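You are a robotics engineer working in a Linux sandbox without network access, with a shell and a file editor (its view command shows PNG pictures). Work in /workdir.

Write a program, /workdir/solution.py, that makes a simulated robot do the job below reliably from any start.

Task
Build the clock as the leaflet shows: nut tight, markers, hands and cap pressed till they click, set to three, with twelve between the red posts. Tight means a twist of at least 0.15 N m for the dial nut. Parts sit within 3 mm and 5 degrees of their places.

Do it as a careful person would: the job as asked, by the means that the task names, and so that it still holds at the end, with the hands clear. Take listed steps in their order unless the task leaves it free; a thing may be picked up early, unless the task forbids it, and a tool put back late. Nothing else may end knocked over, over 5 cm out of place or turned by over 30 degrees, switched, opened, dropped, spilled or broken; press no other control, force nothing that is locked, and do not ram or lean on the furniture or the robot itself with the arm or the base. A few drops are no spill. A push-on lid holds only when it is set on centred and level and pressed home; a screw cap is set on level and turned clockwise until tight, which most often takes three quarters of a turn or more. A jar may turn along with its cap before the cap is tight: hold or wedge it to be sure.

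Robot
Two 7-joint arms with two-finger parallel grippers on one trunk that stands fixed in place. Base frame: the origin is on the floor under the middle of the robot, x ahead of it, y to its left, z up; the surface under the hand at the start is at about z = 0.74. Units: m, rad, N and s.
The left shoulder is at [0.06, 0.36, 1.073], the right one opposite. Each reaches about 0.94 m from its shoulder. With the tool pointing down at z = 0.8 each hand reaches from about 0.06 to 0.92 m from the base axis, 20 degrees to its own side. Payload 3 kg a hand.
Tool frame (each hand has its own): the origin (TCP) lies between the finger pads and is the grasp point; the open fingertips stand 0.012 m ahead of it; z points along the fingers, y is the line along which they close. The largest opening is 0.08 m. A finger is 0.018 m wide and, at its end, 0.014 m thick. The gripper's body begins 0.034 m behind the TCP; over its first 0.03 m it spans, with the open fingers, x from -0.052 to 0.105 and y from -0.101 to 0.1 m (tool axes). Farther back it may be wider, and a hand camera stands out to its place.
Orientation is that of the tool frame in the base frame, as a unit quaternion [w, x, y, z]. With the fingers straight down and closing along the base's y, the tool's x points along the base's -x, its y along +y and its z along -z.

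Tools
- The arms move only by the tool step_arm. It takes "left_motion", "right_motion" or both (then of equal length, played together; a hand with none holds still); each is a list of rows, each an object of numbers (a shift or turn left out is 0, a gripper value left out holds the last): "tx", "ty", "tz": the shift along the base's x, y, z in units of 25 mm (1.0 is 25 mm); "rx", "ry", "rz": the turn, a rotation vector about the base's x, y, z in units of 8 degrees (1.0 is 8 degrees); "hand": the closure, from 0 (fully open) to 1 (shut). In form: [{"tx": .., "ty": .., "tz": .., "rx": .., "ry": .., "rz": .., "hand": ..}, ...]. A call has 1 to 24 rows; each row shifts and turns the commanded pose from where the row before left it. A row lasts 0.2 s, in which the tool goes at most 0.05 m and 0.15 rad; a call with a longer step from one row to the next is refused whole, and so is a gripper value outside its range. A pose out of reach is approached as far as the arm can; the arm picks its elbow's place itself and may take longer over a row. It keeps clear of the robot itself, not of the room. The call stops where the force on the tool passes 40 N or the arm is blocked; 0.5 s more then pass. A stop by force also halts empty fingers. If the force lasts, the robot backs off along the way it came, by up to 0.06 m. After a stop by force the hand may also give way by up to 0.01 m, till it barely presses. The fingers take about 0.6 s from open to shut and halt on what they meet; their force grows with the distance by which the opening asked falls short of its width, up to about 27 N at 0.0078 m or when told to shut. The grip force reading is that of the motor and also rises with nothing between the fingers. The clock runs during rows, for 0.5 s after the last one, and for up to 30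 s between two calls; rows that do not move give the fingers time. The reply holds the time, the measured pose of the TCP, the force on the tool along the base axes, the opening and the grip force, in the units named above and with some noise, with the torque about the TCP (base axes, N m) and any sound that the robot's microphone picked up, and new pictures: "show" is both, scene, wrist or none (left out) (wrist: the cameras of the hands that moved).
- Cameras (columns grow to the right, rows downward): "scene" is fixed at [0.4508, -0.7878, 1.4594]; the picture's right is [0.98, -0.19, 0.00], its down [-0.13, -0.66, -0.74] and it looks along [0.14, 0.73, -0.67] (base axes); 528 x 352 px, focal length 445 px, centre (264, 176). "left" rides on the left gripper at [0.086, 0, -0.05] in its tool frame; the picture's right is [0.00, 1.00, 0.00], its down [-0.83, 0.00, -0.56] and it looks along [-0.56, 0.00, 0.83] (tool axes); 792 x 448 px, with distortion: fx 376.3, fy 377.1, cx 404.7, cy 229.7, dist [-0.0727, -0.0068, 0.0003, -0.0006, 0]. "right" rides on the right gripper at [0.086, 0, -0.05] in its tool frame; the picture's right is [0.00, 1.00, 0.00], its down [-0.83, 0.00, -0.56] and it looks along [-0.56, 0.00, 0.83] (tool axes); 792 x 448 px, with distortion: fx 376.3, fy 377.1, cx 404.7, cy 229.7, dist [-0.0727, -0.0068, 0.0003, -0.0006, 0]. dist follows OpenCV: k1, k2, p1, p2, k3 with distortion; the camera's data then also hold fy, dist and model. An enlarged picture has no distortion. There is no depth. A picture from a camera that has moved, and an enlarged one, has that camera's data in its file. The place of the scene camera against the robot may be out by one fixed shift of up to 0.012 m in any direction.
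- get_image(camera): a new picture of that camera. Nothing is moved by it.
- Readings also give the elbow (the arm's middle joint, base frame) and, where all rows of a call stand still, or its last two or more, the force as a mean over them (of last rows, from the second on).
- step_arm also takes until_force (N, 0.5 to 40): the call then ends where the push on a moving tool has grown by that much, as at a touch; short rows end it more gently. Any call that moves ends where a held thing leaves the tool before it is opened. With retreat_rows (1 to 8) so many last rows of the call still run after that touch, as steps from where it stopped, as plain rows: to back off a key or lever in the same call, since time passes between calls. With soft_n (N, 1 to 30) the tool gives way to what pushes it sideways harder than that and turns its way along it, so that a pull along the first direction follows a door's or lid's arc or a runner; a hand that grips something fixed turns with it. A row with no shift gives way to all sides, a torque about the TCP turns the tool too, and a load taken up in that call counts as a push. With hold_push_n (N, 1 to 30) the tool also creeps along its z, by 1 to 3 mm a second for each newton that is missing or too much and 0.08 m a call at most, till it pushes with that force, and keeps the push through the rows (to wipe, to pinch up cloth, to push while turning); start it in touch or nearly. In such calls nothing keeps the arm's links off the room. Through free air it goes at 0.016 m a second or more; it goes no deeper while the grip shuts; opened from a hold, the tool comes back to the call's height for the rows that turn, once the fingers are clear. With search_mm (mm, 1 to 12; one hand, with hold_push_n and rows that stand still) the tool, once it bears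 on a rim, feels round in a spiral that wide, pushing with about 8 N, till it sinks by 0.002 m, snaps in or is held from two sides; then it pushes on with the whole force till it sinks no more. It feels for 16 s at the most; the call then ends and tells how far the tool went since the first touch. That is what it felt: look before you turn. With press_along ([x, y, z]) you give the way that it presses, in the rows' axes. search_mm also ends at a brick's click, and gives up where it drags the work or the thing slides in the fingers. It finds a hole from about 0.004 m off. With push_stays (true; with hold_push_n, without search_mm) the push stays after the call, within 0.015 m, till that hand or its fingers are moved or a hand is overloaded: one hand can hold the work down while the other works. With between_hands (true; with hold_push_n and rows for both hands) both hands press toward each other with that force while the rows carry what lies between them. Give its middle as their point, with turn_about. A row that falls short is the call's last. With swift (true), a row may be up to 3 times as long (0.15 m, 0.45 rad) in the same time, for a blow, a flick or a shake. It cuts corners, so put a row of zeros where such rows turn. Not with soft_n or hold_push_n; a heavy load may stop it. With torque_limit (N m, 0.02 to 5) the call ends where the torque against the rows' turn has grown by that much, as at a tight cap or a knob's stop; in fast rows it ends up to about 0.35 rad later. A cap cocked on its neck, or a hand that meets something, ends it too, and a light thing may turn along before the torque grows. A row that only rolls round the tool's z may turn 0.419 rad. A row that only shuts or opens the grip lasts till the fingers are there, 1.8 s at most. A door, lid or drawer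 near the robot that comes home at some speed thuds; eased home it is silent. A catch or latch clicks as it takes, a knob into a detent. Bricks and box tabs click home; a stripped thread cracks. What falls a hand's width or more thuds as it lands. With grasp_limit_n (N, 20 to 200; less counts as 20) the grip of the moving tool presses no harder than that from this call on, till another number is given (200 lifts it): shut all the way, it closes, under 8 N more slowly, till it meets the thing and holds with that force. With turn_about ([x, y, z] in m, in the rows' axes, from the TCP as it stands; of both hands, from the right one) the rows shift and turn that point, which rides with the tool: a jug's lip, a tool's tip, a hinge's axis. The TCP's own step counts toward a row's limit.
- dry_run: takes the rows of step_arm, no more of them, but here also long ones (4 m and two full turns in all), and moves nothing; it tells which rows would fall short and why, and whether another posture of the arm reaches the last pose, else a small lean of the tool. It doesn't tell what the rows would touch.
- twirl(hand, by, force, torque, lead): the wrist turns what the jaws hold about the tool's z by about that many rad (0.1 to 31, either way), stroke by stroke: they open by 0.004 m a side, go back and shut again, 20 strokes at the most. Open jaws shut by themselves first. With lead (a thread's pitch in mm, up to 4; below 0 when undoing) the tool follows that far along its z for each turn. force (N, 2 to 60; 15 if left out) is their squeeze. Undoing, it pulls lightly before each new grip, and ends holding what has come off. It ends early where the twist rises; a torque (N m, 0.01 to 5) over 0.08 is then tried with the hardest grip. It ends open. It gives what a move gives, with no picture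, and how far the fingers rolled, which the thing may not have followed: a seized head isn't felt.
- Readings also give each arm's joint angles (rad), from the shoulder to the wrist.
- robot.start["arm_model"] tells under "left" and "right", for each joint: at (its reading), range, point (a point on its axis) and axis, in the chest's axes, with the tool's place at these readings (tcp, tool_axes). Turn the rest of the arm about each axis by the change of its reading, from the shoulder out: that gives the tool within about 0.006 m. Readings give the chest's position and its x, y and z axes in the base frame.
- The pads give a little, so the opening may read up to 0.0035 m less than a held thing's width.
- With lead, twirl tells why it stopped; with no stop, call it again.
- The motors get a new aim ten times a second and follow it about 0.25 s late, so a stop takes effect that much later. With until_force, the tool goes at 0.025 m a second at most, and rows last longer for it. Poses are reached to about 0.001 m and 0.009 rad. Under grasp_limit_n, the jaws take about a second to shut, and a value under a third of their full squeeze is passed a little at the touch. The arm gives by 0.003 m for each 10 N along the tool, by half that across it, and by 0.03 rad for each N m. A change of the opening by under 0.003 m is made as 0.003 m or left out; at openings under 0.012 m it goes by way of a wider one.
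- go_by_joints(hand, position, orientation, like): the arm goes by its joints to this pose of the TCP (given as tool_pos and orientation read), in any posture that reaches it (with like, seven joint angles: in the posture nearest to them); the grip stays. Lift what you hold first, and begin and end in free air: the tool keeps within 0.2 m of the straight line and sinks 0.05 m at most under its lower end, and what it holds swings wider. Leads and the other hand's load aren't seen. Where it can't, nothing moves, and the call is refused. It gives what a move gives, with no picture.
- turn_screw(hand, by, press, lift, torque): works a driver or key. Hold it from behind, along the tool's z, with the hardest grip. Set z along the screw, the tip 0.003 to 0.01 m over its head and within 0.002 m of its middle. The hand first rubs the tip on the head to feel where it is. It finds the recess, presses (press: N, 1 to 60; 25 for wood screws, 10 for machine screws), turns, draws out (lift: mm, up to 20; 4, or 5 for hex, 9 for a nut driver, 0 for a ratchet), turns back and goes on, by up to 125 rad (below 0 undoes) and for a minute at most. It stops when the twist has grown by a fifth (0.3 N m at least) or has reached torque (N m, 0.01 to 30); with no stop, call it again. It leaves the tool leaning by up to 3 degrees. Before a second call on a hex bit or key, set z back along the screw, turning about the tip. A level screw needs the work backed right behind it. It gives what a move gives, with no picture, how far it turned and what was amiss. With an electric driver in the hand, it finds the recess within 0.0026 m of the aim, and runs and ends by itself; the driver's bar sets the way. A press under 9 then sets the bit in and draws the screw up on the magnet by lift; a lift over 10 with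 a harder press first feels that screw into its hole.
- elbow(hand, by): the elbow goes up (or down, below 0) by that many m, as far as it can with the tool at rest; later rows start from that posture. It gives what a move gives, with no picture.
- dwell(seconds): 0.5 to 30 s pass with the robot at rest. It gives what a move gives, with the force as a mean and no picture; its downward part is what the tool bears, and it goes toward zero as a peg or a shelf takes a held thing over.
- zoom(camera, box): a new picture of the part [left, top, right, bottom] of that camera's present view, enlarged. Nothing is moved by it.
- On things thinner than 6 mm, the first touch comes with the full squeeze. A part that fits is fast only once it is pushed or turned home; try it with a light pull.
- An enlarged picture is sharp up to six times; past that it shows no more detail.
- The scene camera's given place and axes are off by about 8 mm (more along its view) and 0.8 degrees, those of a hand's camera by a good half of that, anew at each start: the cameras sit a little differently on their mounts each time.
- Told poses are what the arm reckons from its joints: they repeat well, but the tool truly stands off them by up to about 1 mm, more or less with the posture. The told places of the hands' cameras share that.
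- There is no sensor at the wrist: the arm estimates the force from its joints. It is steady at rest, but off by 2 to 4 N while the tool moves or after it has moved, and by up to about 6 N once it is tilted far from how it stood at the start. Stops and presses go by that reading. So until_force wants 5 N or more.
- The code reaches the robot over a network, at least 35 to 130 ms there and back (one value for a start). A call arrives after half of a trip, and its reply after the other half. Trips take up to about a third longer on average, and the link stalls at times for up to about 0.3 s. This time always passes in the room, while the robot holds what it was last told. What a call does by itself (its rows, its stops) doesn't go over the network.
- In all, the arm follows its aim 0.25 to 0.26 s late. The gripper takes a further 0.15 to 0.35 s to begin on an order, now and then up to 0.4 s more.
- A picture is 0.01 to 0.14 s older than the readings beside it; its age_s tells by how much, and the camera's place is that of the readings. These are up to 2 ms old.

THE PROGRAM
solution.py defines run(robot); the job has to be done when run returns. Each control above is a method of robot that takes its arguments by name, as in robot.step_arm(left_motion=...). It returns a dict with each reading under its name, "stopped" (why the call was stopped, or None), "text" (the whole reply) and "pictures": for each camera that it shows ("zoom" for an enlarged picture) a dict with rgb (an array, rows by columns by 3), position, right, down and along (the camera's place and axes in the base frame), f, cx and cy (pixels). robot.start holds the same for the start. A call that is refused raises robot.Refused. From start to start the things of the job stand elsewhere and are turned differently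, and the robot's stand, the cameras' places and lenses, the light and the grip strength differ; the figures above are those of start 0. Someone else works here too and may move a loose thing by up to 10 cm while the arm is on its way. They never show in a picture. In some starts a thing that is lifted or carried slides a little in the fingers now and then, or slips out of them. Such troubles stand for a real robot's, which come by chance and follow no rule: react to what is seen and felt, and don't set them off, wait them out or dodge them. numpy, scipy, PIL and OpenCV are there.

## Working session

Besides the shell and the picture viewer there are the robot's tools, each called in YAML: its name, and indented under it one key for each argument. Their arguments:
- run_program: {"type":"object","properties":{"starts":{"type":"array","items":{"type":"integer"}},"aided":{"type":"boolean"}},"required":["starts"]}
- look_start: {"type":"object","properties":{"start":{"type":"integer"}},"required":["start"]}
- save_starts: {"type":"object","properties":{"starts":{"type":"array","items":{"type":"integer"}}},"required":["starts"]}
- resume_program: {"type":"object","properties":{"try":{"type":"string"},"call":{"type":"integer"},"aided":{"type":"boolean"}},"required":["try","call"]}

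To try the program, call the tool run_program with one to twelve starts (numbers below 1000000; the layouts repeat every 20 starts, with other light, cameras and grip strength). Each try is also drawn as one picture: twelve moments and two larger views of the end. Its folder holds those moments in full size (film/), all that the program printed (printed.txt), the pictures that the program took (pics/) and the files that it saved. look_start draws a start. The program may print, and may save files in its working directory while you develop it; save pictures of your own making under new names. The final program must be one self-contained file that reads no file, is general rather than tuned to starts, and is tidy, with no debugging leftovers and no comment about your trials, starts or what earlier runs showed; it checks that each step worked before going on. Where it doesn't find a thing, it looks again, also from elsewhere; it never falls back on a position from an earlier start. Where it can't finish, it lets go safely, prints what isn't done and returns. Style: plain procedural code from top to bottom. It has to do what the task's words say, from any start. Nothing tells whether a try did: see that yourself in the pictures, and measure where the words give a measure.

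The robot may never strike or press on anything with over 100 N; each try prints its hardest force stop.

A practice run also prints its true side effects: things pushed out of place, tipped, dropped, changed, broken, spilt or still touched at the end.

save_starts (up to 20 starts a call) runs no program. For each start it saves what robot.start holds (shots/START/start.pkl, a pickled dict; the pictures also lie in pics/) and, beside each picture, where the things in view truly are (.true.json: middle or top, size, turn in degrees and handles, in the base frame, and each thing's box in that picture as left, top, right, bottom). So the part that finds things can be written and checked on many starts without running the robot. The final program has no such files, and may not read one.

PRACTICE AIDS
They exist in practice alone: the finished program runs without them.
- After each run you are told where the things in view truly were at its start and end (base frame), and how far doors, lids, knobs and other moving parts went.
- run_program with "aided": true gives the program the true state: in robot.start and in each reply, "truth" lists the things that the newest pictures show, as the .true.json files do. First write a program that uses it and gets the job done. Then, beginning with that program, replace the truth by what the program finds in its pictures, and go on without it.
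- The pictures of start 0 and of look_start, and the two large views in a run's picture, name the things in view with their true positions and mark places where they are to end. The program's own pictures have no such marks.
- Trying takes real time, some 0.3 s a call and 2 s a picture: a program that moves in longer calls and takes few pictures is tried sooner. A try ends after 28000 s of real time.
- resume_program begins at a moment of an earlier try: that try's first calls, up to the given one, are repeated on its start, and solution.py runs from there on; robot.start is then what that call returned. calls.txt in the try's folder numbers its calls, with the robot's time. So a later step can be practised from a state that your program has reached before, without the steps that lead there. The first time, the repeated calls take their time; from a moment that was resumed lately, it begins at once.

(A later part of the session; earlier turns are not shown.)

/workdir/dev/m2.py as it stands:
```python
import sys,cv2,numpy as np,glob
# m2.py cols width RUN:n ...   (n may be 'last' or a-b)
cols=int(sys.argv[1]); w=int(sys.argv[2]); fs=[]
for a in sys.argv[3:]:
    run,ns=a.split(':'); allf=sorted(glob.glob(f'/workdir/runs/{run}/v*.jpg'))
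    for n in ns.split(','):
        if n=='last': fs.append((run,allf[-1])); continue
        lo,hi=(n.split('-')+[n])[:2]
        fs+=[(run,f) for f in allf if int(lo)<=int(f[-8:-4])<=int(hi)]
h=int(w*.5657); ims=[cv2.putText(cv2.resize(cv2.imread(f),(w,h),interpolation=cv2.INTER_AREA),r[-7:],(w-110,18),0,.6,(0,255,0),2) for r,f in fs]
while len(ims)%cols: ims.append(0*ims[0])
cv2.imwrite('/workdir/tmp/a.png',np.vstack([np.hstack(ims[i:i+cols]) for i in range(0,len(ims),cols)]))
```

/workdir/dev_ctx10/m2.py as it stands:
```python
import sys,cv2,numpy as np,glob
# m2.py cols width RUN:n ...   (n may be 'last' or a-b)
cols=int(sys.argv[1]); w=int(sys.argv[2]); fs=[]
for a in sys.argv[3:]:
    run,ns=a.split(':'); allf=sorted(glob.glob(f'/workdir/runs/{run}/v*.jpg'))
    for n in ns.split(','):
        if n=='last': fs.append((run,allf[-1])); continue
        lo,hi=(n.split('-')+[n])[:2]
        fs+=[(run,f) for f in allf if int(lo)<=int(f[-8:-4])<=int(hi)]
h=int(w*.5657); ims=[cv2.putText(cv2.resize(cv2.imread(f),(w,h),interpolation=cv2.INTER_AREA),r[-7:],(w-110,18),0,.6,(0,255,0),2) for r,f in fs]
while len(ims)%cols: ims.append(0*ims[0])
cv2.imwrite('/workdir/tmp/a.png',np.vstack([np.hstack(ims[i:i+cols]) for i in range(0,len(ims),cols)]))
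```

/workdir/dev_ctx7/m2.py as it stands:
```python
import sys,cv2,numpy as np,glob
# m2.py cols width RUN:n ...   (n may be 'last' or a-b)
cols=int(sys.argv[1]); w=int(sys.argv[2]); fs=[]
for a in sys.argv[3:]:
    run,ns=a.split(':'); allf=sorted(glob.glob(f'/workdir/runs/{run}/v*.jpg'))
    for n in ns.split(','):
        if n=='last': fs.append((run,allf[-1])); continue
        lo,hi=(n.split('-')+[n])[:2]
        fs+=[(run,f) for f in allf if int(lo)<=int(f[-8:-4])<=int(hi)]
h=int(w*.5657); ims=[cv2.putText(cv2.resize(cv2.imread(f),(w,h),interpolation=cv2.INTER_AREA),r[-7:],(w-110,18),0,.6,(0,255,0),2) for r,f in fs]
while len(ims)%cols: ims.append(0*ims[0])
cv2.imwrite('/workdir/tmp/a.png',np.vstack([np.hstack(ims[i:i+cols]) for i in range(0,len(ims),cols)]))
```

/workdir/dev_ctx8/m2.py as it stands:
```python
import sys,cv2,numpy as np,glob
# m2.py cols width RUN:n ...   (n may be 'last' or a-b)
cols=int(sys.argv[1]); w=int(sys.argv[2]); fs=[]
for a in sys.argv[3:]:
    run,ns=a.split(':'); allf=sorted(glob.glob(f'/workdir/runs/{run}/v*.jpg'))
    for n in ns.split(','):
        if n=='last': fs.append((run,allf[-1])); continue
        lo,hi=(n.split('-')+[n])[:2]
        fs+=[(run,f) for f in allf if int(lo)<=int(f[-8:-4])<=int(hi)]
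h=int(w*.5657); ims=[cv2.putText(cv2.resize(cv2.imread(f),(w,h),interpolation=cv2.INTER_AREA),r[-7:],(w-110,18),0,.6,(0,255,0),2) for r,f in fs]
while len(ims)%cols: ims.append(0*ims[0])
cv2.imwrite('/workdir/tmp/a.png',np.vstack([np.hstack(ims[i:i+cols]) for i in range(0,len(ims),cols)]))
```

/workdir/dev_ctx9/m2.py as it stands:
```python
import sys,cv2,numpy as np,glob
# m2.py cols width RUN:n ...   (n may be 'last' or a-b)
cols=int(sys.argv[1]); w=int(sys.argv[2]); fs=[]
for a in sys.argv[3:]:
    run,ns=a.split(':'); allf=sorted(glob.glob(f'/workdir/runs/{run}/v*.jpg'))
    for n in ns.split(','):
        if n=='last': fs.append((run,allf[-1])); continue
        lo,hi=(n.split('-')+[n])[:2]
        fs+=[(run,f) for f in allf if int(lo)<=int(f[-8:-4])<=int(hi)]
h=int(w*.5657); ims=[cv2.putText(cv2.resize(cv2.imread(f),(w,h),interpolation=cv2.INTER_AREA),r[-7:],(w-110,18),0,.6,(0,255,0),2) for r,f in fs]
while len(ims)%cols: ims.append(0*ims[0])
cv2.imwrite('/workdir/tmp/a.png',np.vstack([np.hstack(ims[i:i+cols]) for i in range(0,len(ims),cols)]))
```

run_program:
  starts: [166,172,174,163,168,161,162,167]

```text
start 166: the program ran to its end; ended at 1346 s after 902 calls; force stops 1, the hardest at 40 N; side effects: none; picture: runs/058_start166/film.png
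truly, at the start (base frame, m): clock cradle middle [0.517, -0.105, 0.772], turned 169.0 degrees; clock movement middle [0.373, -0.294, 0.779], turned -98.0 degrees; rubber washer middle [0.51, 0.214, 0.758], turned -90.0 degrees; poured panel middle [0.523, -0.375, 0.792], turned -98.0 degrees; brass washer middle [0.51, 0.16, 0.757], turned -90.0 degrees; dial nut middle [0.51, 0.105, 0.753], turned -90.0 degrees; large marker middle [0.355, 0.214, 0.761], turned -90.0 degrees; small marker middle [0.399, 0.214, 0.761], turned -90.0 degrees; small marker middle [0.399, 0.168, 0.761], turned -90.0 degrees; large marker middle [0.355, 0.168, 0.761], turned -90.0 degrees; small marker middle [0.399, 0.122, 0.761], turned -90.0 degrees; small marker middle [0.399, 0.076, 0.761], turned -90.0 degrees; large marker middle [0.355, 0.122, 0.761], turned -90.0 degrees; small marker middle [0.443, 0.214, 0.761], turned -90.0 degrees; small marker middle [0.443, 0.168, 0.761], turned -90.0 degrees; large marker middle [0.355, 0.076, 0.761], turned -90.0 degrees
truly, at the end (base frame, m): clock cradle middle [0.513, -0.105, 0.772], turned 171.0 degrees; rubber washer middle [0.513, -0.105, 0.792], turned -91.0 degrees; poured panel middle [0.513, -0.105, 0.797], turned -99.0 degrees; brass washer middle [0.513, -0.105, 0.801], turned -90.0 degrees; dial nut middle [0.513, -0.105, 0.807], turned -39.0 degrees; large marker middle [0.502, -0.177, 0.802], turned -89.0 degrees; small marker middle [0.457, -0.058, 0.802], turned -90.0 degrees; small marker middle [0.488, -0.036, 0.802], turned -89.0 degrees; large marker middle [0.441, -0.093, 0.802], turned -90.0 degrees; small marker middle [0.582, -0.079, 0.802], turned -89.0 degrees; small marker middle [0.539, -0.173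, 0.802], turned -99.0 degrees; large marker middle [0.525, -0.033, 0.802], turned -90.0 degrees; small marker middle [0.56, -0.048, 0.802], turned -89.0 degrees; small marker middle [0.467, -0.161, 0.802], turned -89.0 degrees; large marker middle [0.585, -0.116, 0.802], turned -89.0 degrees; small marker middle [0.445, -0.131, 0.802], turned -90.0 degrees
dial nut: the dial nut could not be gripped
dial nut: the dial nut could not be gripped

start 172: the program ran to its end; ended at 1076 s after 732 calls; force stops 0; side effects: none; picture: runs/058_start172/film.png
truly, at the start (base frame, m): clock cradle middle [0.592, -0.118, 0.772], turned -174.0 degrees; clock movement middle [0.438, -0.507, 0.77], turned -91.0 degrees; rubber washer middle [0.616, 0.2, 0.758], turned -94.0 degrees; poured panel middle [0.63, -0.365, 0.792], turned -90.0 degrees; brass washer middle [0.612, 0.146, 0.757], turned -94.0 degrees; dial nut middle [0.608, 0.091, 0.753], turned -94.0 degrees; large marker middle [0.461, 0.211, 0.761], turned -94.0 degrees; small marker middle [0.505, 0.208, 0.761], turned -94.0 degrees; small marker middle [0.502, 0.162, 0.761], turned -94.0 degrees; large marker middle [0.458, 0.165, 0.761], turned -94.0 degrees; small marker middle [0.498, 0.116, 0.761], turned -94.0 degrees; small marker middle [0.495, 0.07, 0.761], turned -94.0 degrees; large marker middle [0.454, 0.119, 0.761], turned -94.0 degrees; small marker middle [0.549, 0.205, 0.761], turned -94.0 degrees; small marker middle [0.546, 0.159, 0.761], turned -94.0 degrees; large marker middle [0.451, 0.073, 0.761], turned -94.0 degrees
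truly, at the end (base frame, m): clock cradle middle [0.591, -0.119, 0.772], turned -174.0 degrees; rubber washer middle [0.591, -0.119, 0.792], turned -98.0 degrees; poured panel middle [0.591, -0.119, 0.797], turned -84.0 degrees; brass washer middle [0.591, -0.119, 0.801], turned -96.0 degrees; dial nut middle [0.591, -0.119, 0.807], turned -91.0 degrees; large marker middle [0.664, -0.112, 0.802], turned -95.0 degrees; small marker middle [0.65, -0.076, 0.802], turned -94.0 degrees; small marker middle [0.658, -0.149, 0.802], turned -94.0 degrees; large marker middle [0.599, -0.192, 0.802], turned -95.0 degrees; small marker middle [0.548, -0.06, 0.802], turned -94.0 degrees; small marker middle [0.524, -0.089, 0.802], turned -64.0 degrees; large marker middle [0.518, -0.127, 0.802], turned -95.0 degrees; small marker middle [0.634, -0.178, 0.802], turned -94.0 degrees; small marker middle [0.561, -0.186, 0.802], turned -95.0 degrees; large marker middle [0.583, -0.047, 0.802], turned -79.0 degrees; small marker middle [0.532, -0.162, 0.802], turned -95.0 degrees

start 174: the program ran to its end; ended at 1113 s after 746 calls; force stops 0; side effects: none; picture: runs/058_start174/film.png
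truly, at the start (base frame, m): clock cradle middle [0.593, -0.047, 0.772], turned -89.0 degrees; clock movement middle [0.373, -0.304, 0.78], turned -90.0 degrees; rubber washer middle [0.56, 0.264, 0.758], turned -90.0 degrees; poured panel middle [0.584, -0.327, 0.792], turned -89.0 degrees; brass washer middle [0.56, 0.21, 0.757], turned -90.0 degrees; dial nut middle [0.546, 0.164, 0.753], turned 83.0 degrees; large marker middle [0.405, 0.264, 0.761], turned -90.0 degrees; small marker middle [0.449, 0.264, 0.761], turned -90.0 degrees; small marker middle [0.449, 0.218, 0.761], turned -90.0 degrees; large marker middle [0.405, 0.218, 0.761], turned -90.0 degrees; small marker middle [0.449, 0.172, 0.761], turned -90.0 degrees; small marker middle [0.449, 0.126, 0.761], turned -90.0 degrees; large marker middle [0.405, 0.172, 0.761], turned -90.0 degrees; small marker middle [0.493, 0.264, 0.761], turned -90.0 degrees; small marker middle [0.493, 0.218, 0.761], turned -90.0 degrees; large marker middle [0.405, 0.126, 0.761], turned -90.0 degrees
truly, at the end (base frame, m): clock cradle middle [0.589, -0.047, 0.772], turned -88.0 degrees; rubber washer middle [0.59, -0.047, 0.792], turned -91.0 degrees; poured panel middle [0.59, -0.047, 0.797], turned -88.0 degrees; brass washer middle [0.59, -0.047, 0.801], turned -90.0 degrees; dial nut middle [0.59, -0.047, 0.807], turned 62.0 degrees; large marker middle [0.663, -0.044, 0.802], turned -89.0 degrees; small marker middle [0.556, -0.111, 0.802], turned -89.0 degrees; small marker middle [0.551, 0.015, 0.802], turned -90.0 degrees; large marker middle [0.593, -0.12, 0.802], turned -89.0 degrees; small marker middle [0.624, 0.018, 0.802], turned -89.0 degrees; small marker middle [0.528, -0.086, 0.802],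 turned -89.0 degrees; large marker middle [0.587, 0.026, 0.802], turned -89.0 degrees; small marker middle [0.652, -0.008, 0.802], turned -89.0 degrees; small marker middle [0.629, -0.109, 0.802], turned -89.0 degrees; large marker middle [0.517, -0.049, 0.802], turned -89.0 degrees; small marker middle [0.655, -0.081, 0.802], turned -89.0 degrees

start 163: the program ran to its end; ended at 1197 s after 853 calls; force stops 0; side effects: none; picture: runs/058_start163/film.png
truly, at the start (base frame, m): clock cradle middle [0.636, -0.062, 0.772], turned 4.0 degrees; clock movement middle [0.566, -0.305, 0.779], turned 93.0 degrees; rubber washer middle [0.713, 0.261, 0.758], turned -89.0 degrees; poured panel middle [0.739, -0.351, 0.792], turned -95.0 degrees; brass washer middle [0.714, 0.207, 0.757], turned -89.0 degrees; dial nut middle [0.714, 0.152, 0.753], turned -89.0 degrees; large marker middle [0.558, 0.259, 0.761], turned -89.0 degrees; small marker middle [0.602, 0.259, 0.761], turned -89.0 degrees; small marker middle [0.603, 0.213, 0.761], turned -89.0 degrees; large marker middle [0.559, 0.213, 0.761], turned -89.0 degrees; small marker middle [0.603, 0.167, 0.761], turned -89.0 degrees; small marker middle [0.604, 0.121, 0.761], turned -89.0 degrees; large marker middle [0.559, 0.167, 0.761], turned -89.0 degrees; small marker middle [0.646, 0.26, 0.761], turned -89.0 degrees; small marker middle [0.647, 0.214, 0.761], turned -89.0 degrees; large marker middle [0.56, 0.121, 0.761], turned -89.0 degrees
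truly, at the end (base frame, m): clock cradle middle [0.636, -0.062, 0.772], turned 4.0 degrees; clock movement middle [0.635, -0.052, 0.804], turned 3.0 degrees; rubber washer middle [0.637, -0.062, 0.792], turned -97.0 degrees; poured panel middle [0.635, -0.062, 0.797], turned -86.0 degrees; brass washer middle [0.636, -0.063, 0.801], turned -89.0 degrees; dial nut middle [0.636, -0.062, 0.807], turned -113.0 degrees; large marker middle [0.708, -0.057, 0.802], turned -89.0 degrees; small marker middle [0.695, -0.021, 0.802], turned -89.0 degrees; small marker middle [0.569, -0.031, 0.802], turned -89.0 degrees; large marker middle [0.641, -0.135, 0.802], turned -88.0 degrees; small marker middle [0.594, -0.002, 0.802], turned -89.0 degrees; small marker middle [0.575, -0.104, 0.802], turned -29.0 degrees; large marker middle [0.562, -0.068, 0.802], turned -89.0 degrees; small marker middle [0.701, -0.094, 0.802], turned -89.0 degrees; small marker middle [0.604, -0.128, 0.802], turned -89.0 degrees; large marker middle [0.63, 0.01, 0.802], turned -44.0 degrees
movement: the movement could not be gripped

start 168: the program ran to its end; ended at 1142 s after 780 calls; force stops 0; side effects: none; picture: runs/058_start168/film.png
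truly, at the start (base frame, m): clock cradle middle [0.593, -0.129, 0.772], turned -72.0 degrees; clock movement middle [0.516, -0.388, 0.779], turned 1.0 degrees; rubber washer middle [0.66, 0.214, 0.758], turned -90.0 degrees; poured panel middle [0.695, -0.4, 0.792], turned -83.0 degrees; brass washer middle [0.66, 0.16, 0.757], turned -90.0 degrees; dial nut middle [0.648, 0.094, 0.753], turned 12.0 degrees; large marker middle [0.505, 0.214, 0.761], turned -90.0 degrees; small marker middle [0.549, 0.214, 0.761], turned -90.0 degrees; small marker middle [0.549, 0.168, 0.761], turned -90.0 degrees; large marker middle [0.505, 0.168, 0.761], turned -90.0 degrees; small marker middle [0.549, 0.122, 0.761], turned -90.0 degrees; small marker middle [0.549, 0.076, 0.761], turned -90.0 degrees; large marker middle [0.505, 0.122, 0.761], turned -90.0 degrees; small marker middle [0.593, 0.214, 0.761], turned -90.0 degrees; small marker middle [0.593, 0.168, 0.761], turned -90.0 degrees; large marker middle [0.505, 0.076, 0.761], turned -90.0 degrees
truly, at the end (base frame, m): clock cradle middle [0.591, -0.129, 0.772], turned -72.0 degrees; clock movement middle [0.601, -0.126, 0.804], turned -72.0 degrees; rubber washer middle [0.593, -0.129, 0.792], turned -92.0 degrees; poured panel middle [0.592, -0.128, 0.797], turned -72.0 degrees; brass washer middle [0.592, -0.128, 0.801], turned -89.0 degrees; dial nut middle [0.592, -0.129, 0.807], turned 19.0 degrees; large marker middle [0.661, -0.105, 0.802], turned -90.0 degrees; small marker middle [0.64, -0.074, 0.802], turned -89.0 degrees; small marker middle [0.537, -0.08, 0.802], turned -90.0 degrees; large marker middle [0.569, -0.059, 0.802], turned -90.0 degrees; small marker middle [0.52, -0.113, 0.802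], turned -81.0 degrees; small marker middle [0.577, -0.2, 0.802], turned -83.0 degrees; large marker middle [0.523, -0.151, 0.802], turned -90.0 degrees; small marker middle [0.543, -0.183, 0.802], turned -89.0 degrees; small marker middle [0.607, -0.057, 0.802], turned -89.0 degrees; large marker middle [0.615, -0.198, 0.802], turned -89.0 degrees

start 161: the program ran to its end; ended at 1090 s after 758 calls; force stops 0; side effects: none; picture: runs/058_start161/film.png
truly, at the start (base frame, m): clock cradle middle [0.484, -0.016, 0.772], turned 10.0 degrees; clock movement middle [0.414, -0.238, 0.779], turned -87.0 degrees; rubber washer middle [0.548, 0.3, 0.758], turned -91.0 degrees; poured panel middle [0.586, -0.303, 0.792], turned -86.0 degrees; brass washer middle [0.547, 0.246, 0.757], turned -91.0 degrees; dial nut middle [0.547, 0.191, 0.753], turned -91.0 degrees; large marker middle [0.393, 0.303, 0.761], turned -91.0 degrees; small marker middle [0.437, 0.302, 0.761], turned -91.0 degrees; small marker middle [0.437, 0.256, 0.761], turned -91.0 degrees; large marker middle [0.393, 0.257, 0.761], turned -91.0 degrees; small marker middle [0.436, 0.21, 0.761], turned -91.0 degrees; small marker middle [0.435, 0.164, 0.761], turned -91.0 degrees; large marker middle [0.392, 0.211, 0.761], turned -91.0 degrees; small marker middle [0.481, 0.301, 0.761], turned -91.0 degrees; small marker middle [0.481, 0.255, 0.761], turned -91.0 degrees; large marker middle [0.391, 0.165, 0.761], turned -91.0 degrees
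truly, at the end (base frame, m): clock cradle middle [0.484, -0.016, 0.772], turned 10.0 degrees; rubber washer middle [0.484, -0.017, 0.792], turned -94.0 degrees; poured panel middle [0.483, -0.017, 0.797], turned -80.0 degrees; brass washer middle [0.483, -0.017, 0.801], turned -91.0 degrees; dial nut middle [0.483, -0.017, 0.807], turned -144.0 degrees; large marker middle [0.555, -0.004, 0.802], turned -93.0 degrees; small marker middle [0.53, -0.073, 0.802], turned -91.0 degrees; small marker middle [0.508, 0.052, 0.802], turned -91.0 degrees; large marker middle [0.496, -0.089, 0.802], turned -91.0 degrees; small marker middle [0.436, 0.039, 0.802], turned -91.0 degrees; small marker middle [0.414, 0.008, 0.802], turned -46.0 degrees; large marker middle [0.47, 0.055, 0.802], turned -91.0 degrees; small marker middle [0.552, -0.042, 0.802], turned -90.0 degrees; small marker middle [0.458, -0.085, 0.802], turned -91.0 degrees; large marker middle [0.411, -0.029, 0.802], turned -61.0 degrees; small marker middle [0.539, 0.03, 0.802], turned -91.0 degrees

start 162: the program ran to its end; ended at 1073 s after 746 calls; force stops 0; side effects: none; picture: runs/058_start162/film.png
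truly, at the start (base frame, m): clock cradle middle [0.593, -0.065, 0.772], turned 83.0 degrees; clock movement middle [0.432, -0.261, 0.779], turned 56.0 degrees; rubber washer middle [0.62, 0.252, 0.758], turned -93.0 degrees; poured panel middle [0.63, -0.315, 0.792], turned -90.0 degrees; brass washer middle [0.616, 0.198, 0.757], turned -93.0 degrees; dial nut middle [0.613, 0.143, 0.753], turned -93.0 degrees; large marker middle [0.465, 0.261, 0.761], turned -93.0 degrees; small marker middle [0.509, 0.258, 0.761], turned -93.0 degrees; small marker middle [0.506, 0.212, 0.761], turned -93.0 degrees; large marker middle [0.462, 0.215, 0.761], turned -93.0 degrees; small marker middle [0.503, 0.167, 0.761], turned -93.0 degrees; small marker middle [0.501, 0.121, 0.761], turned -93.0 degrees; large marker middle [0.459, 0.169, 0.761], turned -93.0 degrees; small marker middle [0.553, 0.256, 0.761], turned -93.0 degrees; small marker middle [0.55, 0.21, 0.761], turned -93.0 degrees; large marker middle [0.457, 0.123, 0.761], turned -93.0 degrees
truly, at the end (base frame, m): clock cradle middle [0.592, -0.065, 0.772], turned 83.0 degrees; clock movement middle [0.581, -0.064, 0.804], turned 83.0 degrees; rubber washer middle [0.591, -0.066, 0.792], turned -97.0 degrees; poured panel middle [0.591, -0.064, 0.797], turned -97.0 degrees; brass washer middle [0.591, -0.064, 0.801], turned -137.0 degrees; dial nut middle [0.591, -0.065, 0.807], turned -147.0 degrees; large marker middle [0.664, -0.073, 0.802], turned -94.0 degrees; small marker middle [0.635, -0.006, 0.802], turned -96.0 degrees; small marker middle [0.524, -0.093, 0.802], turned -94.0 degrees; large marker middle [0.6, 0.008, 0.802], turned -94.0 degrees; small marker middle [0.562, 0.003, 0.802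], turned -94.0 degrees; small marker middle [0.533, -0.021, 0.802], turned -64.0 degrees; large marker middle [0.582, -0.137, 0.802], turned -94.0 degrees; small marker middle [0.649, -0.108, 0.802], turned -133.0 degrees; small marker middle [0.62, -0.132, 0.802], turned -94.0 degrees; large marker middle [0.518, -0.056, 0.802], turned -94.0 degrees

start 167: the program ran to its end; ended at 1155 s after 782 calls; force stops 1, the hardest at 40 N; side effects: none; picture: runs/058_start167/film.png
truly, at the start (base frame, m): clock cradle middle [0.57, -0.125, 0.772], turned -85.0 degrees; clock movement middle [0.432, -0.5, 0.77], turned -105.0 degrees; rubber washer middle [0.608, 0.214, 0.758], turned -90.0 degrees; poured panel middle [0.632, -0.362, 0.792], turned -91.0 degrees; brass washer middle [0.608, 0.16, 0.757], turned -90.0 degrees; dial nut middle [0.616, 0.118, 0.753], turned 17.0 degrees; large marker middle [0.453, 0.213, 0.761], turned -90.0 degrees; small marker middle [0.497, 0.213, 0.761], turned -90.0 degrees; small marker middle [0.497, 0.167, 0.761], turned -90.0 degrees; large marker middle [0.453, 0.167, 0.761], turned -90.0 degrees; small marker middle [0.497, 0.121, 0.761], turned -90.0 degrees; small marker middle [0.497, 0.075, 0.761], turned -90.0 degrees; large marker middle [0.453, 0.121, 0.761], turned -90.0 degrees; small marker middle [0.541, 0.213, 0.761], turned -90.0 degrees; small marker middle [0.541, 0.167, 0.761], turned -90.0 degrees; large marker middle [0.453, 0.075, 0.761], turned -90.0 degrees
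truly, at the end (base frame, m): clock cradle middle [0.567, -0.126, 0.772], turned -87.0 degrees; rubber washer middle [0.567, -0.126, 0.792], turned -93.0 degrees; poured panel middle [0.567, -0.126, 0.797], turned -86.0 degrees; brass washer middle [0.567, -0.126, 0.801], turned -88.0 degrees; dial nut middle [0.567, -0.127, 0.807], turned -8.0 degrees; large marker middle [0.64, -0.122, 0.802], turned -91.0 degrees; small marker middle [0.628, -0.086, 0.802], turned -90.0 degrees; small marker middle [0.633, -0.159, 0.802], turned -89.0 degrees; large marker middle [0.572, -0.199, 0.802], turned -89.0 degrees; small marker middle [0.527, -0.066, 0.802], turned -89.0 degrees; small marker middle [0.502, -0.094, 0.802], turned -59.0 degrees; large marker middle [0.495, -0.131, 0.802], turned -89.0 degrees; small marker middle [0.535, -0.192, 0.802], turned -89.0 degrees; small marker middle [0.6, -0.061, 0.802], turned -89.0 degrees; large marker middle [0.563, -0.053, 0.802], turned -75.0 degrees; small marker middle [0.507, -0.167, 0.802], turned -90.0 degrees
```

```bash
cd /workdir && cat dev/r.sh; dev/r.sh 058 | cut -c1-230; for s in 166; do sed -n '/== step 6 /,/== step 7 /p' runs/058_start$s/log.txt | cut -c1-200 | head -70; done;  sed -n '/== step 2 /,/== step 3 /p' runs/058_start163/log.txt | cut -c1-200 | head -40
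```

```text
#!/bin/bash
# r.sh NNN : one line per run of a batch
for d in /workdir/runs/$1_*; do f=$d/log.txt
echo "$(basename $d): last $(grep '^== step' $f | tail -1 | cut -d' ' -f3) snaps $(grep -o snap $f | wc -l) pops $(grep -c 'pop' $f) 40N $(grep -c 'at 40 N' $f) top $(grep -c 'top press' $f) blades $(grep '   blade' $f | awk '{printf "%s ", $2}') minfinal $(grep '   final' $f | awk '{print $3}' | sort -n | head -1) twist $(grep '   twist' $f | awk '{printf "%s/%s ", $2,$3}')"
done
058_start161: last 23 snaps 16 pops 1 40N 0 top 3 blades -0.6 -0.3 -0.6 -0.5  minfinal 0.81 twist -1.0/True 
058_start162: last 23 snaps 15 pops 0 40N 0 top 2 blades 0.3 -0.0 -0.3 -1.0  minfinal 0.75 twist -1.1/True 
058_start163: last 23 snaps 15 pops 0 40N 0 top 2 blades 0.5 -2.2 2.8 0.3 0.4 0.7  minfinal 0.78 twist -1.4/True 
058_start166: last 23 snaps 15 pops 0 40N 1 top 6 blades 1.2 0.1 1.1 -1.4  minfinal 0.85 twist -1.1/True 
058_start167: last 23 snaps 15 pops 0 40N 1 top 3 blades -0.1 -0.4 -1.3 1.9  minfinal 0.82 twist -1.3/True 
058_start168: last 23 snaps 15 pops 0 40N 0 top 2 blades 0.4 -1.4 -0.8 -2.1  minfinal 0.78 twist -3.5/True 
058_start172: last 23 snaps 15 pops 0 40N 0 top 2 blades 0.4 1.1 0.8 -0.2  minfinal 0.87 twist -3.5/True 
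058_start174: last 23 snaps 15 pops 0 40N 0 top 2 blades -1.3 -0.1 -2.7 0.4  minfinal 0.8 twist -7.2/True 
== step 6 dial nut call 239 real 248 elbow y 0.36
  #240 t332 step_arm 1{'hand': 0.59}  l [ 516.2 -106.9  862.1] F[1. 1. 1.] w31.1 
  #241 t332 step_arm 1  l [ 516.  -106.4  879. ] F[ 2. -0. -1.] w31.1 
  #242 t335 step_arm 6  l [510.1 105.5 880.2] F[ 1. -1.  3.] w31.1 
   part dial nut [510.13 105.07 757.49] 0.86 True
  #245 t338 step_arm 3  l [510.8 103.8 791.7] F[ 2. -0.  1.] w31.1 
   part dial nut [510.42 104.72 757.31] 0.72 True
  #248 t340 step_arm 1  l [510.1 104.  774.1] F[2. 1. 2.] w31.1 
  #249 t342 step_arm 7 {'until_force': 6.0} l [510.6 103.8 761.7] F[ 1. -0.  2.] w31.1 
  #250 t344 step_arm 1{'hand': 1.0}  l [509.7 105.2 761.5] F[ 1. -0.  2.] w0.0 
Trouble with the dial nut: the dial nut could not be gripped
  #252 t346 step_arm 1{'hand': 0.9}  l [510.  104.4 761.8] F[ 0. -1.  1.] w8.0 
  #253 t348 step_arm 3  l [509.7 104.6 879.4] F[ 2. -0.  0.] w8.0 
  #254 t349 step_arm 6  l [ 504.3 -110.7  952.7] F[2. 0. 1.] w8.0 
   cradle [ 516.22 -106.04  739.47] -100.3 0.9
  #257 t352 step_arm 2  l [ 517.4 -106.   880.9] F[1. 1. 0.] w8.0 
  #258 t353 step_arm 1  l [ 515.8 -106.3  864.6] F[1. 1. 2.] w8.0 
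   dial [ 0.24 -0.35 -0.32] 1.0
   shaft [-1.43 -0.02  0.01] 0.57 0.84
   sits [-0.05 -0.12 -1.12] 0.27 0.18
  #262 t355 step_arm 1  l [ 516.  -106.3  879.4] F[1. 0. 2.] w8.0 
  #263 t357 go_by_joints 0 [ 0.78  0.55  0.02  1.81 -0.02  0.78 -0.24] l [ 514.8 -106.1  879.6] F[-0.  1.  1.] w8.0 
  #264 t358 step_arm 1  l [ 515.1 -106.4  864.6] F[-1.  1.  2.] w8.0 
   dial [ 0.75 -0.56  0.05] 0.99
   shaft [-0.95  1.64 -0.03] 0.89 0.86
   sits [-0.08 -0.06 -0.33] 0.37 0.17
  #268 t361 step_arm 1{'hand': 0.59}  l [ 514.9 -106.3  864.4] F[-0.  2.  2.] w32.9 
  #269 t362 step_arm 1  l [ 514.8 -105.8  879.4] F[ 0. -0.  0.] w32.9 
  #270 t364 step_arm 6  l [510.4 104.8 880.3] F[ 2. -0.  1.] w32.9 
   part dial nut [516.15  97.1  757.62] 0.01 True
  #273 t367 step_arm 9  l [520.6 100.5 952.9] F[ 2.  1. -1.] w32.9 
  #279 t373 step_arm 4  l [463.5 151.7 879.8] F[ 0. -1.  1.] w32.9 
  #280 t376 go_by_joints 0 [ 0.57  0.13 -0.04  2.45 -0.33  0.73 -0.78] l [463.2 151.9 879.7] F[-0. -0.  2.] w32.9 
  #281 t377 step_arm 1  l [463.5 151.7 874.2] F[ 0. -2.  3.] w32.9 
  #284 t379 step_arm 1  l [463.  152.  879.3] F[ 0.  0. -0.] w32.9 
  #285 t380 step_arm 3  l [477.6 159.3 880.9] F[ 2.  0. -1.] w32.9 
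  #286 t383 go_by_joints 0 [0.37 0.18 0.04 2.35 0.13 0.85 0.32] l [477.9 159.7 879.8] F[2. 0. 0.] w32.9 
  #287 t384 step_arm 1  l [477.9 159.6 874.3] F[4. 0. 1.] w32.9 
   stray dial nut [466.86 162.89 757.8 ] [457.84 155.77 748.28] 91 179 0.44 False
  #290 t391 step_arm 1  l [477.9 159.7 880.2] F[ 2. -1. -2.] w32.9 
  #291 t392 step_arm 4  l [577.6 147.4 879.4] F[ 0. -1.  0.] w32.9 
  #292 t395 go_by_joints 0 [ 0.51  0.36 -0.07  2.09 -0.29  0.82 -0.91] l [577.2 147.8 880. ] F[ 1. -2.  0.] w32.9 
  #293 t396 step_arm 1  l [577.4 147.8 874.4] F[ 2. -0.  2.] w32.9 
  #296 t398 step_arm 1  l [577.3 147.7 880.1] F[1. 1. 0.] w32.9 
  #297 t399 step_arm 3  l [591.7 155.3 880. ] F[ 1. -1.  1.] w32.9 
  #298 t402 go_by_joints 0 [0.32 0.44 0.02 1.94 0.09 1.   0.29] l [591.3 155.  879.9] F[1. 1. 2.] w32.9 
  #299 t403 step_arm 1  l [591.8 155.3 874.4] F[0. 0. 2.] w32.9 
   stray dial nut [580.86 158.89 757.8 ] [589.94 162.09 743.12] 100 -61 0.74 True
  #302 t410 step_arm 1{'hand': 0.59}  l [591.7 155.3 874.4] F[0. 1. 2.] w32.9 
   plan left 29 0 0.0 0.0
  #303 t411 step_arm 1  l [591.5 155.4 879.4] F[2. 1. 0.] w32.9 
  #304 t413 step_arm 6  l [590.1 162.3 881.1] F[ 1. -0. -0.] w32.9 
  #305 t414 step_arm 1  l [590.  162.3 879.8] F[1. 0. 1.] w32.9 
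  #306 t419 step_arm 24 {'until_force': 6.0} l [590.1 161.7 784.1] F[ 1. -1.  2.] w32.9 
  #307 t420 step_arm 3 {'until_force': 6.0} l [590.  161.9 772.3] F[ 0. -0.  3.] w32.9 
  #308 t423 step_arm 13 {'until_force': 6.0} l [590.2 161.7 761.6] F[ 0. -0.  2.] w32.9 stopped in row 8 (left hand): the force on the tool changed by as much as was asked; the commanded pose now lies
  #309 t424 step_arm 1  l [590.2 161.7 761.6] F[0. 0. 2.] w32.9 
Trouble with the dial nut: the dial nut could not be gripped
  #311 t426 step_arm 1{'hand': 0.48875}  l [590.1 161.8 762. ] F[ 2. -0.  1.] w40.9 
  #312 t427 step_arm 3  l [589.9 162.1 879.8] F[ 1.  1. -1.] w40.9 
  #313 t429 step_arm 8  l [ 503.5 -109.4  953. ] F[2. 0. 0.] w40.9 
   cradle [ 516.31 -105.88  739.62] -100.3 0.91
  #316 t432 step_arm 2  l [ 516.4 -106.3  880.6] F[ 2. -0.  0.] w40.9 
  #317 t433 step_arm 1  l [ 516.9 -106.   864.7] F[3. 0. 3.] w40.9 
   dial [ 0.27 -0.51 -0.57] 0.99
   shaft [-1.6  -0.05 -0.01] 0.54 0.85
   sits [-0.02 -0.09 -1.16] 0.31 0.19
  #321 t435 step_arm 1  l [ 516.6 -105.5  879.3] F[ 1. -0. -0.] w40.9 
  #322 t436 step_arm 1  l [ 514.6 -106.2  880.9] F[ 2. -0.  2.] w40.9 
  #323 t438 go_by_joints 0 [ 0.78  0.55  0.03  1.81 -0.01  0.79 -0.24] l [ 514.5 -106.5  879.8] F[2. 0. 3.] w40.9 
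== step 2 movement call 53 real 55 elbow y 0.36
  #54 t78 go_by_joints 0 [ 0.45  0.27 -0.15  2.27 -0.07  0.41  0.07] l [611.  191.5 904.1] F[ 1. -0.  1.] w80.0 
  #55 t80 go_by_joints 0 [ 0.01 -0.38  0.01  2.14  0.    1.38  0.02] l [ 499.5  350.3 1199.7] F[ 1. -1.  2.] w80.0 
  #56 t83 step_arm 12  r [619.2 -59.5 947.1] F[-2.  2. -1.] w80.0 
   cradle [636.11 -61.34 739.44] 94.5 0.98
  #59 t87 step_arm 8  r [ 568.2 -293.5  879.6] F[1. 2. 1.] w80.0 
  #60 t88 step_arm 1  r [ 569.2 -292.8  878.5] F[-1.  2.  1.] w80.0 
  #63 t90 step_arm 2  r [ 567.5 -310.8  879.8] F[ 0.  2. -0.] w80.0 
  #64 t93 go_by_joints 0 [ 0.12  0.23 -0.01  2.31 -0.09  0.67 -0.61] r [ 566.7 -310.5  879.4] F[-0.  1. -2.] w80.0 
  #65 t94 step_arm 1  r [ 566.9 -310.3  878.8] F[-0.  0. -0.] w80.0 
   movement [ 575.19 -304.1   748.54] [  -0.06    0.25 -176.68] 0.88
  #68 t97 step_arm 1{'hand': 0.675}  r [ 566.9 -310.3  878.8] F[ 0.  0. -0.] w25.8 
  #69 t98 step_arm 2  r [ 575.8 -303.9  828.6] F[-0.  1. -1.] w25.8 
   movement again [ 0.21  0.12 -0.44] 0.87
  #72 t103 step_arm 16 {'until_force': 6.0} r [ 575.3 -304.4  799.2] F[ 0.  2. -1.] w25.8 stopped in row 12 (right hand): the force on the tool changed by as much as was asked; the commanded pose now 
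Trouble with the movement: the movement could not be gripped
  #74 t105 step_arm 1{'hand': 0.5775000000000001}  r [ 575.4 -304.3  799.3] F[ 0.  2. -1.] w33.8 
  #75 t106 step_arm 3  r [ 576.1 -304.4  879.3] F[-0.  2. -1.] w33.8 
  #76 t108 step_arm 8  r [ 359.6 -439.9 1050.2] F[ 3.  2. -1.] w33.8 
  #77 t111 step_arm 13  l [612.6 -62.  948.7] F[1. 1. 3.] w80.0 
   cradle [636.33 -61.13 739.55] 94.6 0.94
  #80 t115 go_by_joints 0 [-0.01 -0.38  0.03  2.14  0.01  1.38  0.01] l [ 499.7  349.8 1199.9] F[ 1. -2.  2.] w80.0 
  #81 t118 step_arm 6  r [ 509.5 -301.1 1080.5] F[ 0.  3. -1.] w33.8 
  #87 t122 step_arm 8  r [ 567.5 -293.   879.1] F[1. 1. 0.] w33.8 
  #88 t123 step_arm 1  r [ 567.5 -293.1  879. ] F[1. 1. 0.] w33.8 
  #91 t125 step_arm 2  r [ 566.2 -310.3  879.7] F[ 1.  1. -2.] w33.8 
  #92 t128 go_by_joints 0 [ 0.11  0.22 -0.    2.32 -0.08  0.67 -0.61] r [ 565.8 -310.6  879.9] F[ 0.  1. -1.] w33.8 
  #93 t129 step_arm 1  r [ 565.9 -310.5  879. ] F[-2. -0. -0.] w33.8 
   movement [ 575.17 -304.18  748.67] [   0.08   -0.02 -176.8 ] 0.87
  #96 t132 step_arm 1{'hand': 0.675}  r [ 565.9 -310.5  879. ] F[-2. -0. -1.] w25.8 
  #97 t133 step_arm 2  r [ 575.4 -304.1  828.8] F[0. 2. 1.] w25.8 
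   movement again [ 0.3   0.   -0.43] 0.9
  #100 t138 step_arm 16 {'until_force': 6.0} r [ 575.1 -304.4  782.9] F[ 0. -0.  1.] w25.8 
  #101 t139 step_arm 1{'hand': 1.0}  r [ 575.2 -304.4  783.4] F[1. 2. 0.] w6.6 
  #102 t141 step_arm 4  r [ 574.9 -304.4  813.3] F[ 1.  3. -3.] w6.6 
  #103 t142 step_arm 2  r [ 575.2 -304.4  880. ] F[ 0.  2. -2.] w6.6 
   held movement [-0.27  0.44 -0.34] [ 0.79 -0.71 -0.41] 0.87
  #106 t146 step_arm 13  r [636.2 -60.2 879.6] F[-0.  1. -2.] w6.6 
  #107 t150 go_by_joints 0 [ 0.5   0.53 -0.02  1.83 -0.01  0.77  1.24] r [636.  -60.7 879.9] F[-0.  2. -2.] w6.6 
  #108 t150 step_arm 2  r [636.1 -60.5 849. ] F[-0.  2. -2.] w6.6 
```

```bash
cd /workdir && sed -n '/== step 6 /,/== step 7 /p' runs/058_start166/log.txt | tail -n +70 | grep -v "^  #" | cut -c1-200 | head -40; grep -h -B1 "movement could not be gripped" runs/05*/log.txt | grep "#" | cut -c1-130;  python3 dev/m2.py 2 700 058_start166:296-301,335-352
```

```text
   dial [ 0.83 -0.45  0.24] 0.99
   shaft [-0.79  1.15 -0.01] 0.79 0.86
   sits [-0.03 -0.04 -1.  ] 0.36 0.17
   part dial nut [552.62  59.26 757.53] 0.85 True
   part dial nut [552.51  59.37 757.64] 0.9 True
   grip [0.2  0.   4.66] -75 False
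   dial [ 0.81 -1.26 -0.11] 1.0
   held -0.08 [ 0.15 -0.52  4.64] 0.0 0.78
   held -0.1 [ 0.13 -0.49  4.65] 0.0 0.74
   shaft [-0.57  0.61 -0.06] 0.85 0.69
   down [1.02 0.3  5.13]
   dial [1.15 0.71 0.04] 0.99
   shaft [-1.42 -0.81 -0.03] 0.68 0.8
   sits [0.15 0.09 4.48] 0.67 0.53
   dial [ 1.97  1.35 -0.2 ] 0.99
   shaft [-1.94  0.   -0.04] 0.57 0.85
   sits [ 0.15 -0.08  1.33] 0.75 0.57
   twist -1.1 True
   dial [ 1.77 -0.13  0.23] 0.98
   shaft [-1.25 -0.78 -0.02] 0.68 0.85
   sits [ 0.12 -0.05  0.39] 0.7 0.52
== step 7 large marker 1 call 417 real 515 elbow y 0.34
  #72 t99 step_arm 2  r [ 405.2 -238.1  828.9] F[-2.  0.  2.] w25.9 
  #71 t103 step_arm 2  r [ 458.9 -313.6  835.5] F[-1.  0. -0.] w26.4 
  #99 t183 step_arm 2  r [ 458.9 -313.4  836.5] F[-1.  1.  1.] w26.4 
  #127 t234 step_arm 2  r [ 459.3 -313.6  834.1] F[-1.  0.  0.] w26.4 
  #72 t103 step_arm 16 {'until_force': 6.0} r [ 575.3 -304.4  799.2] F[ 0.  2. -1.] w25.8 stopped in row 12 (right hand): the forc
```

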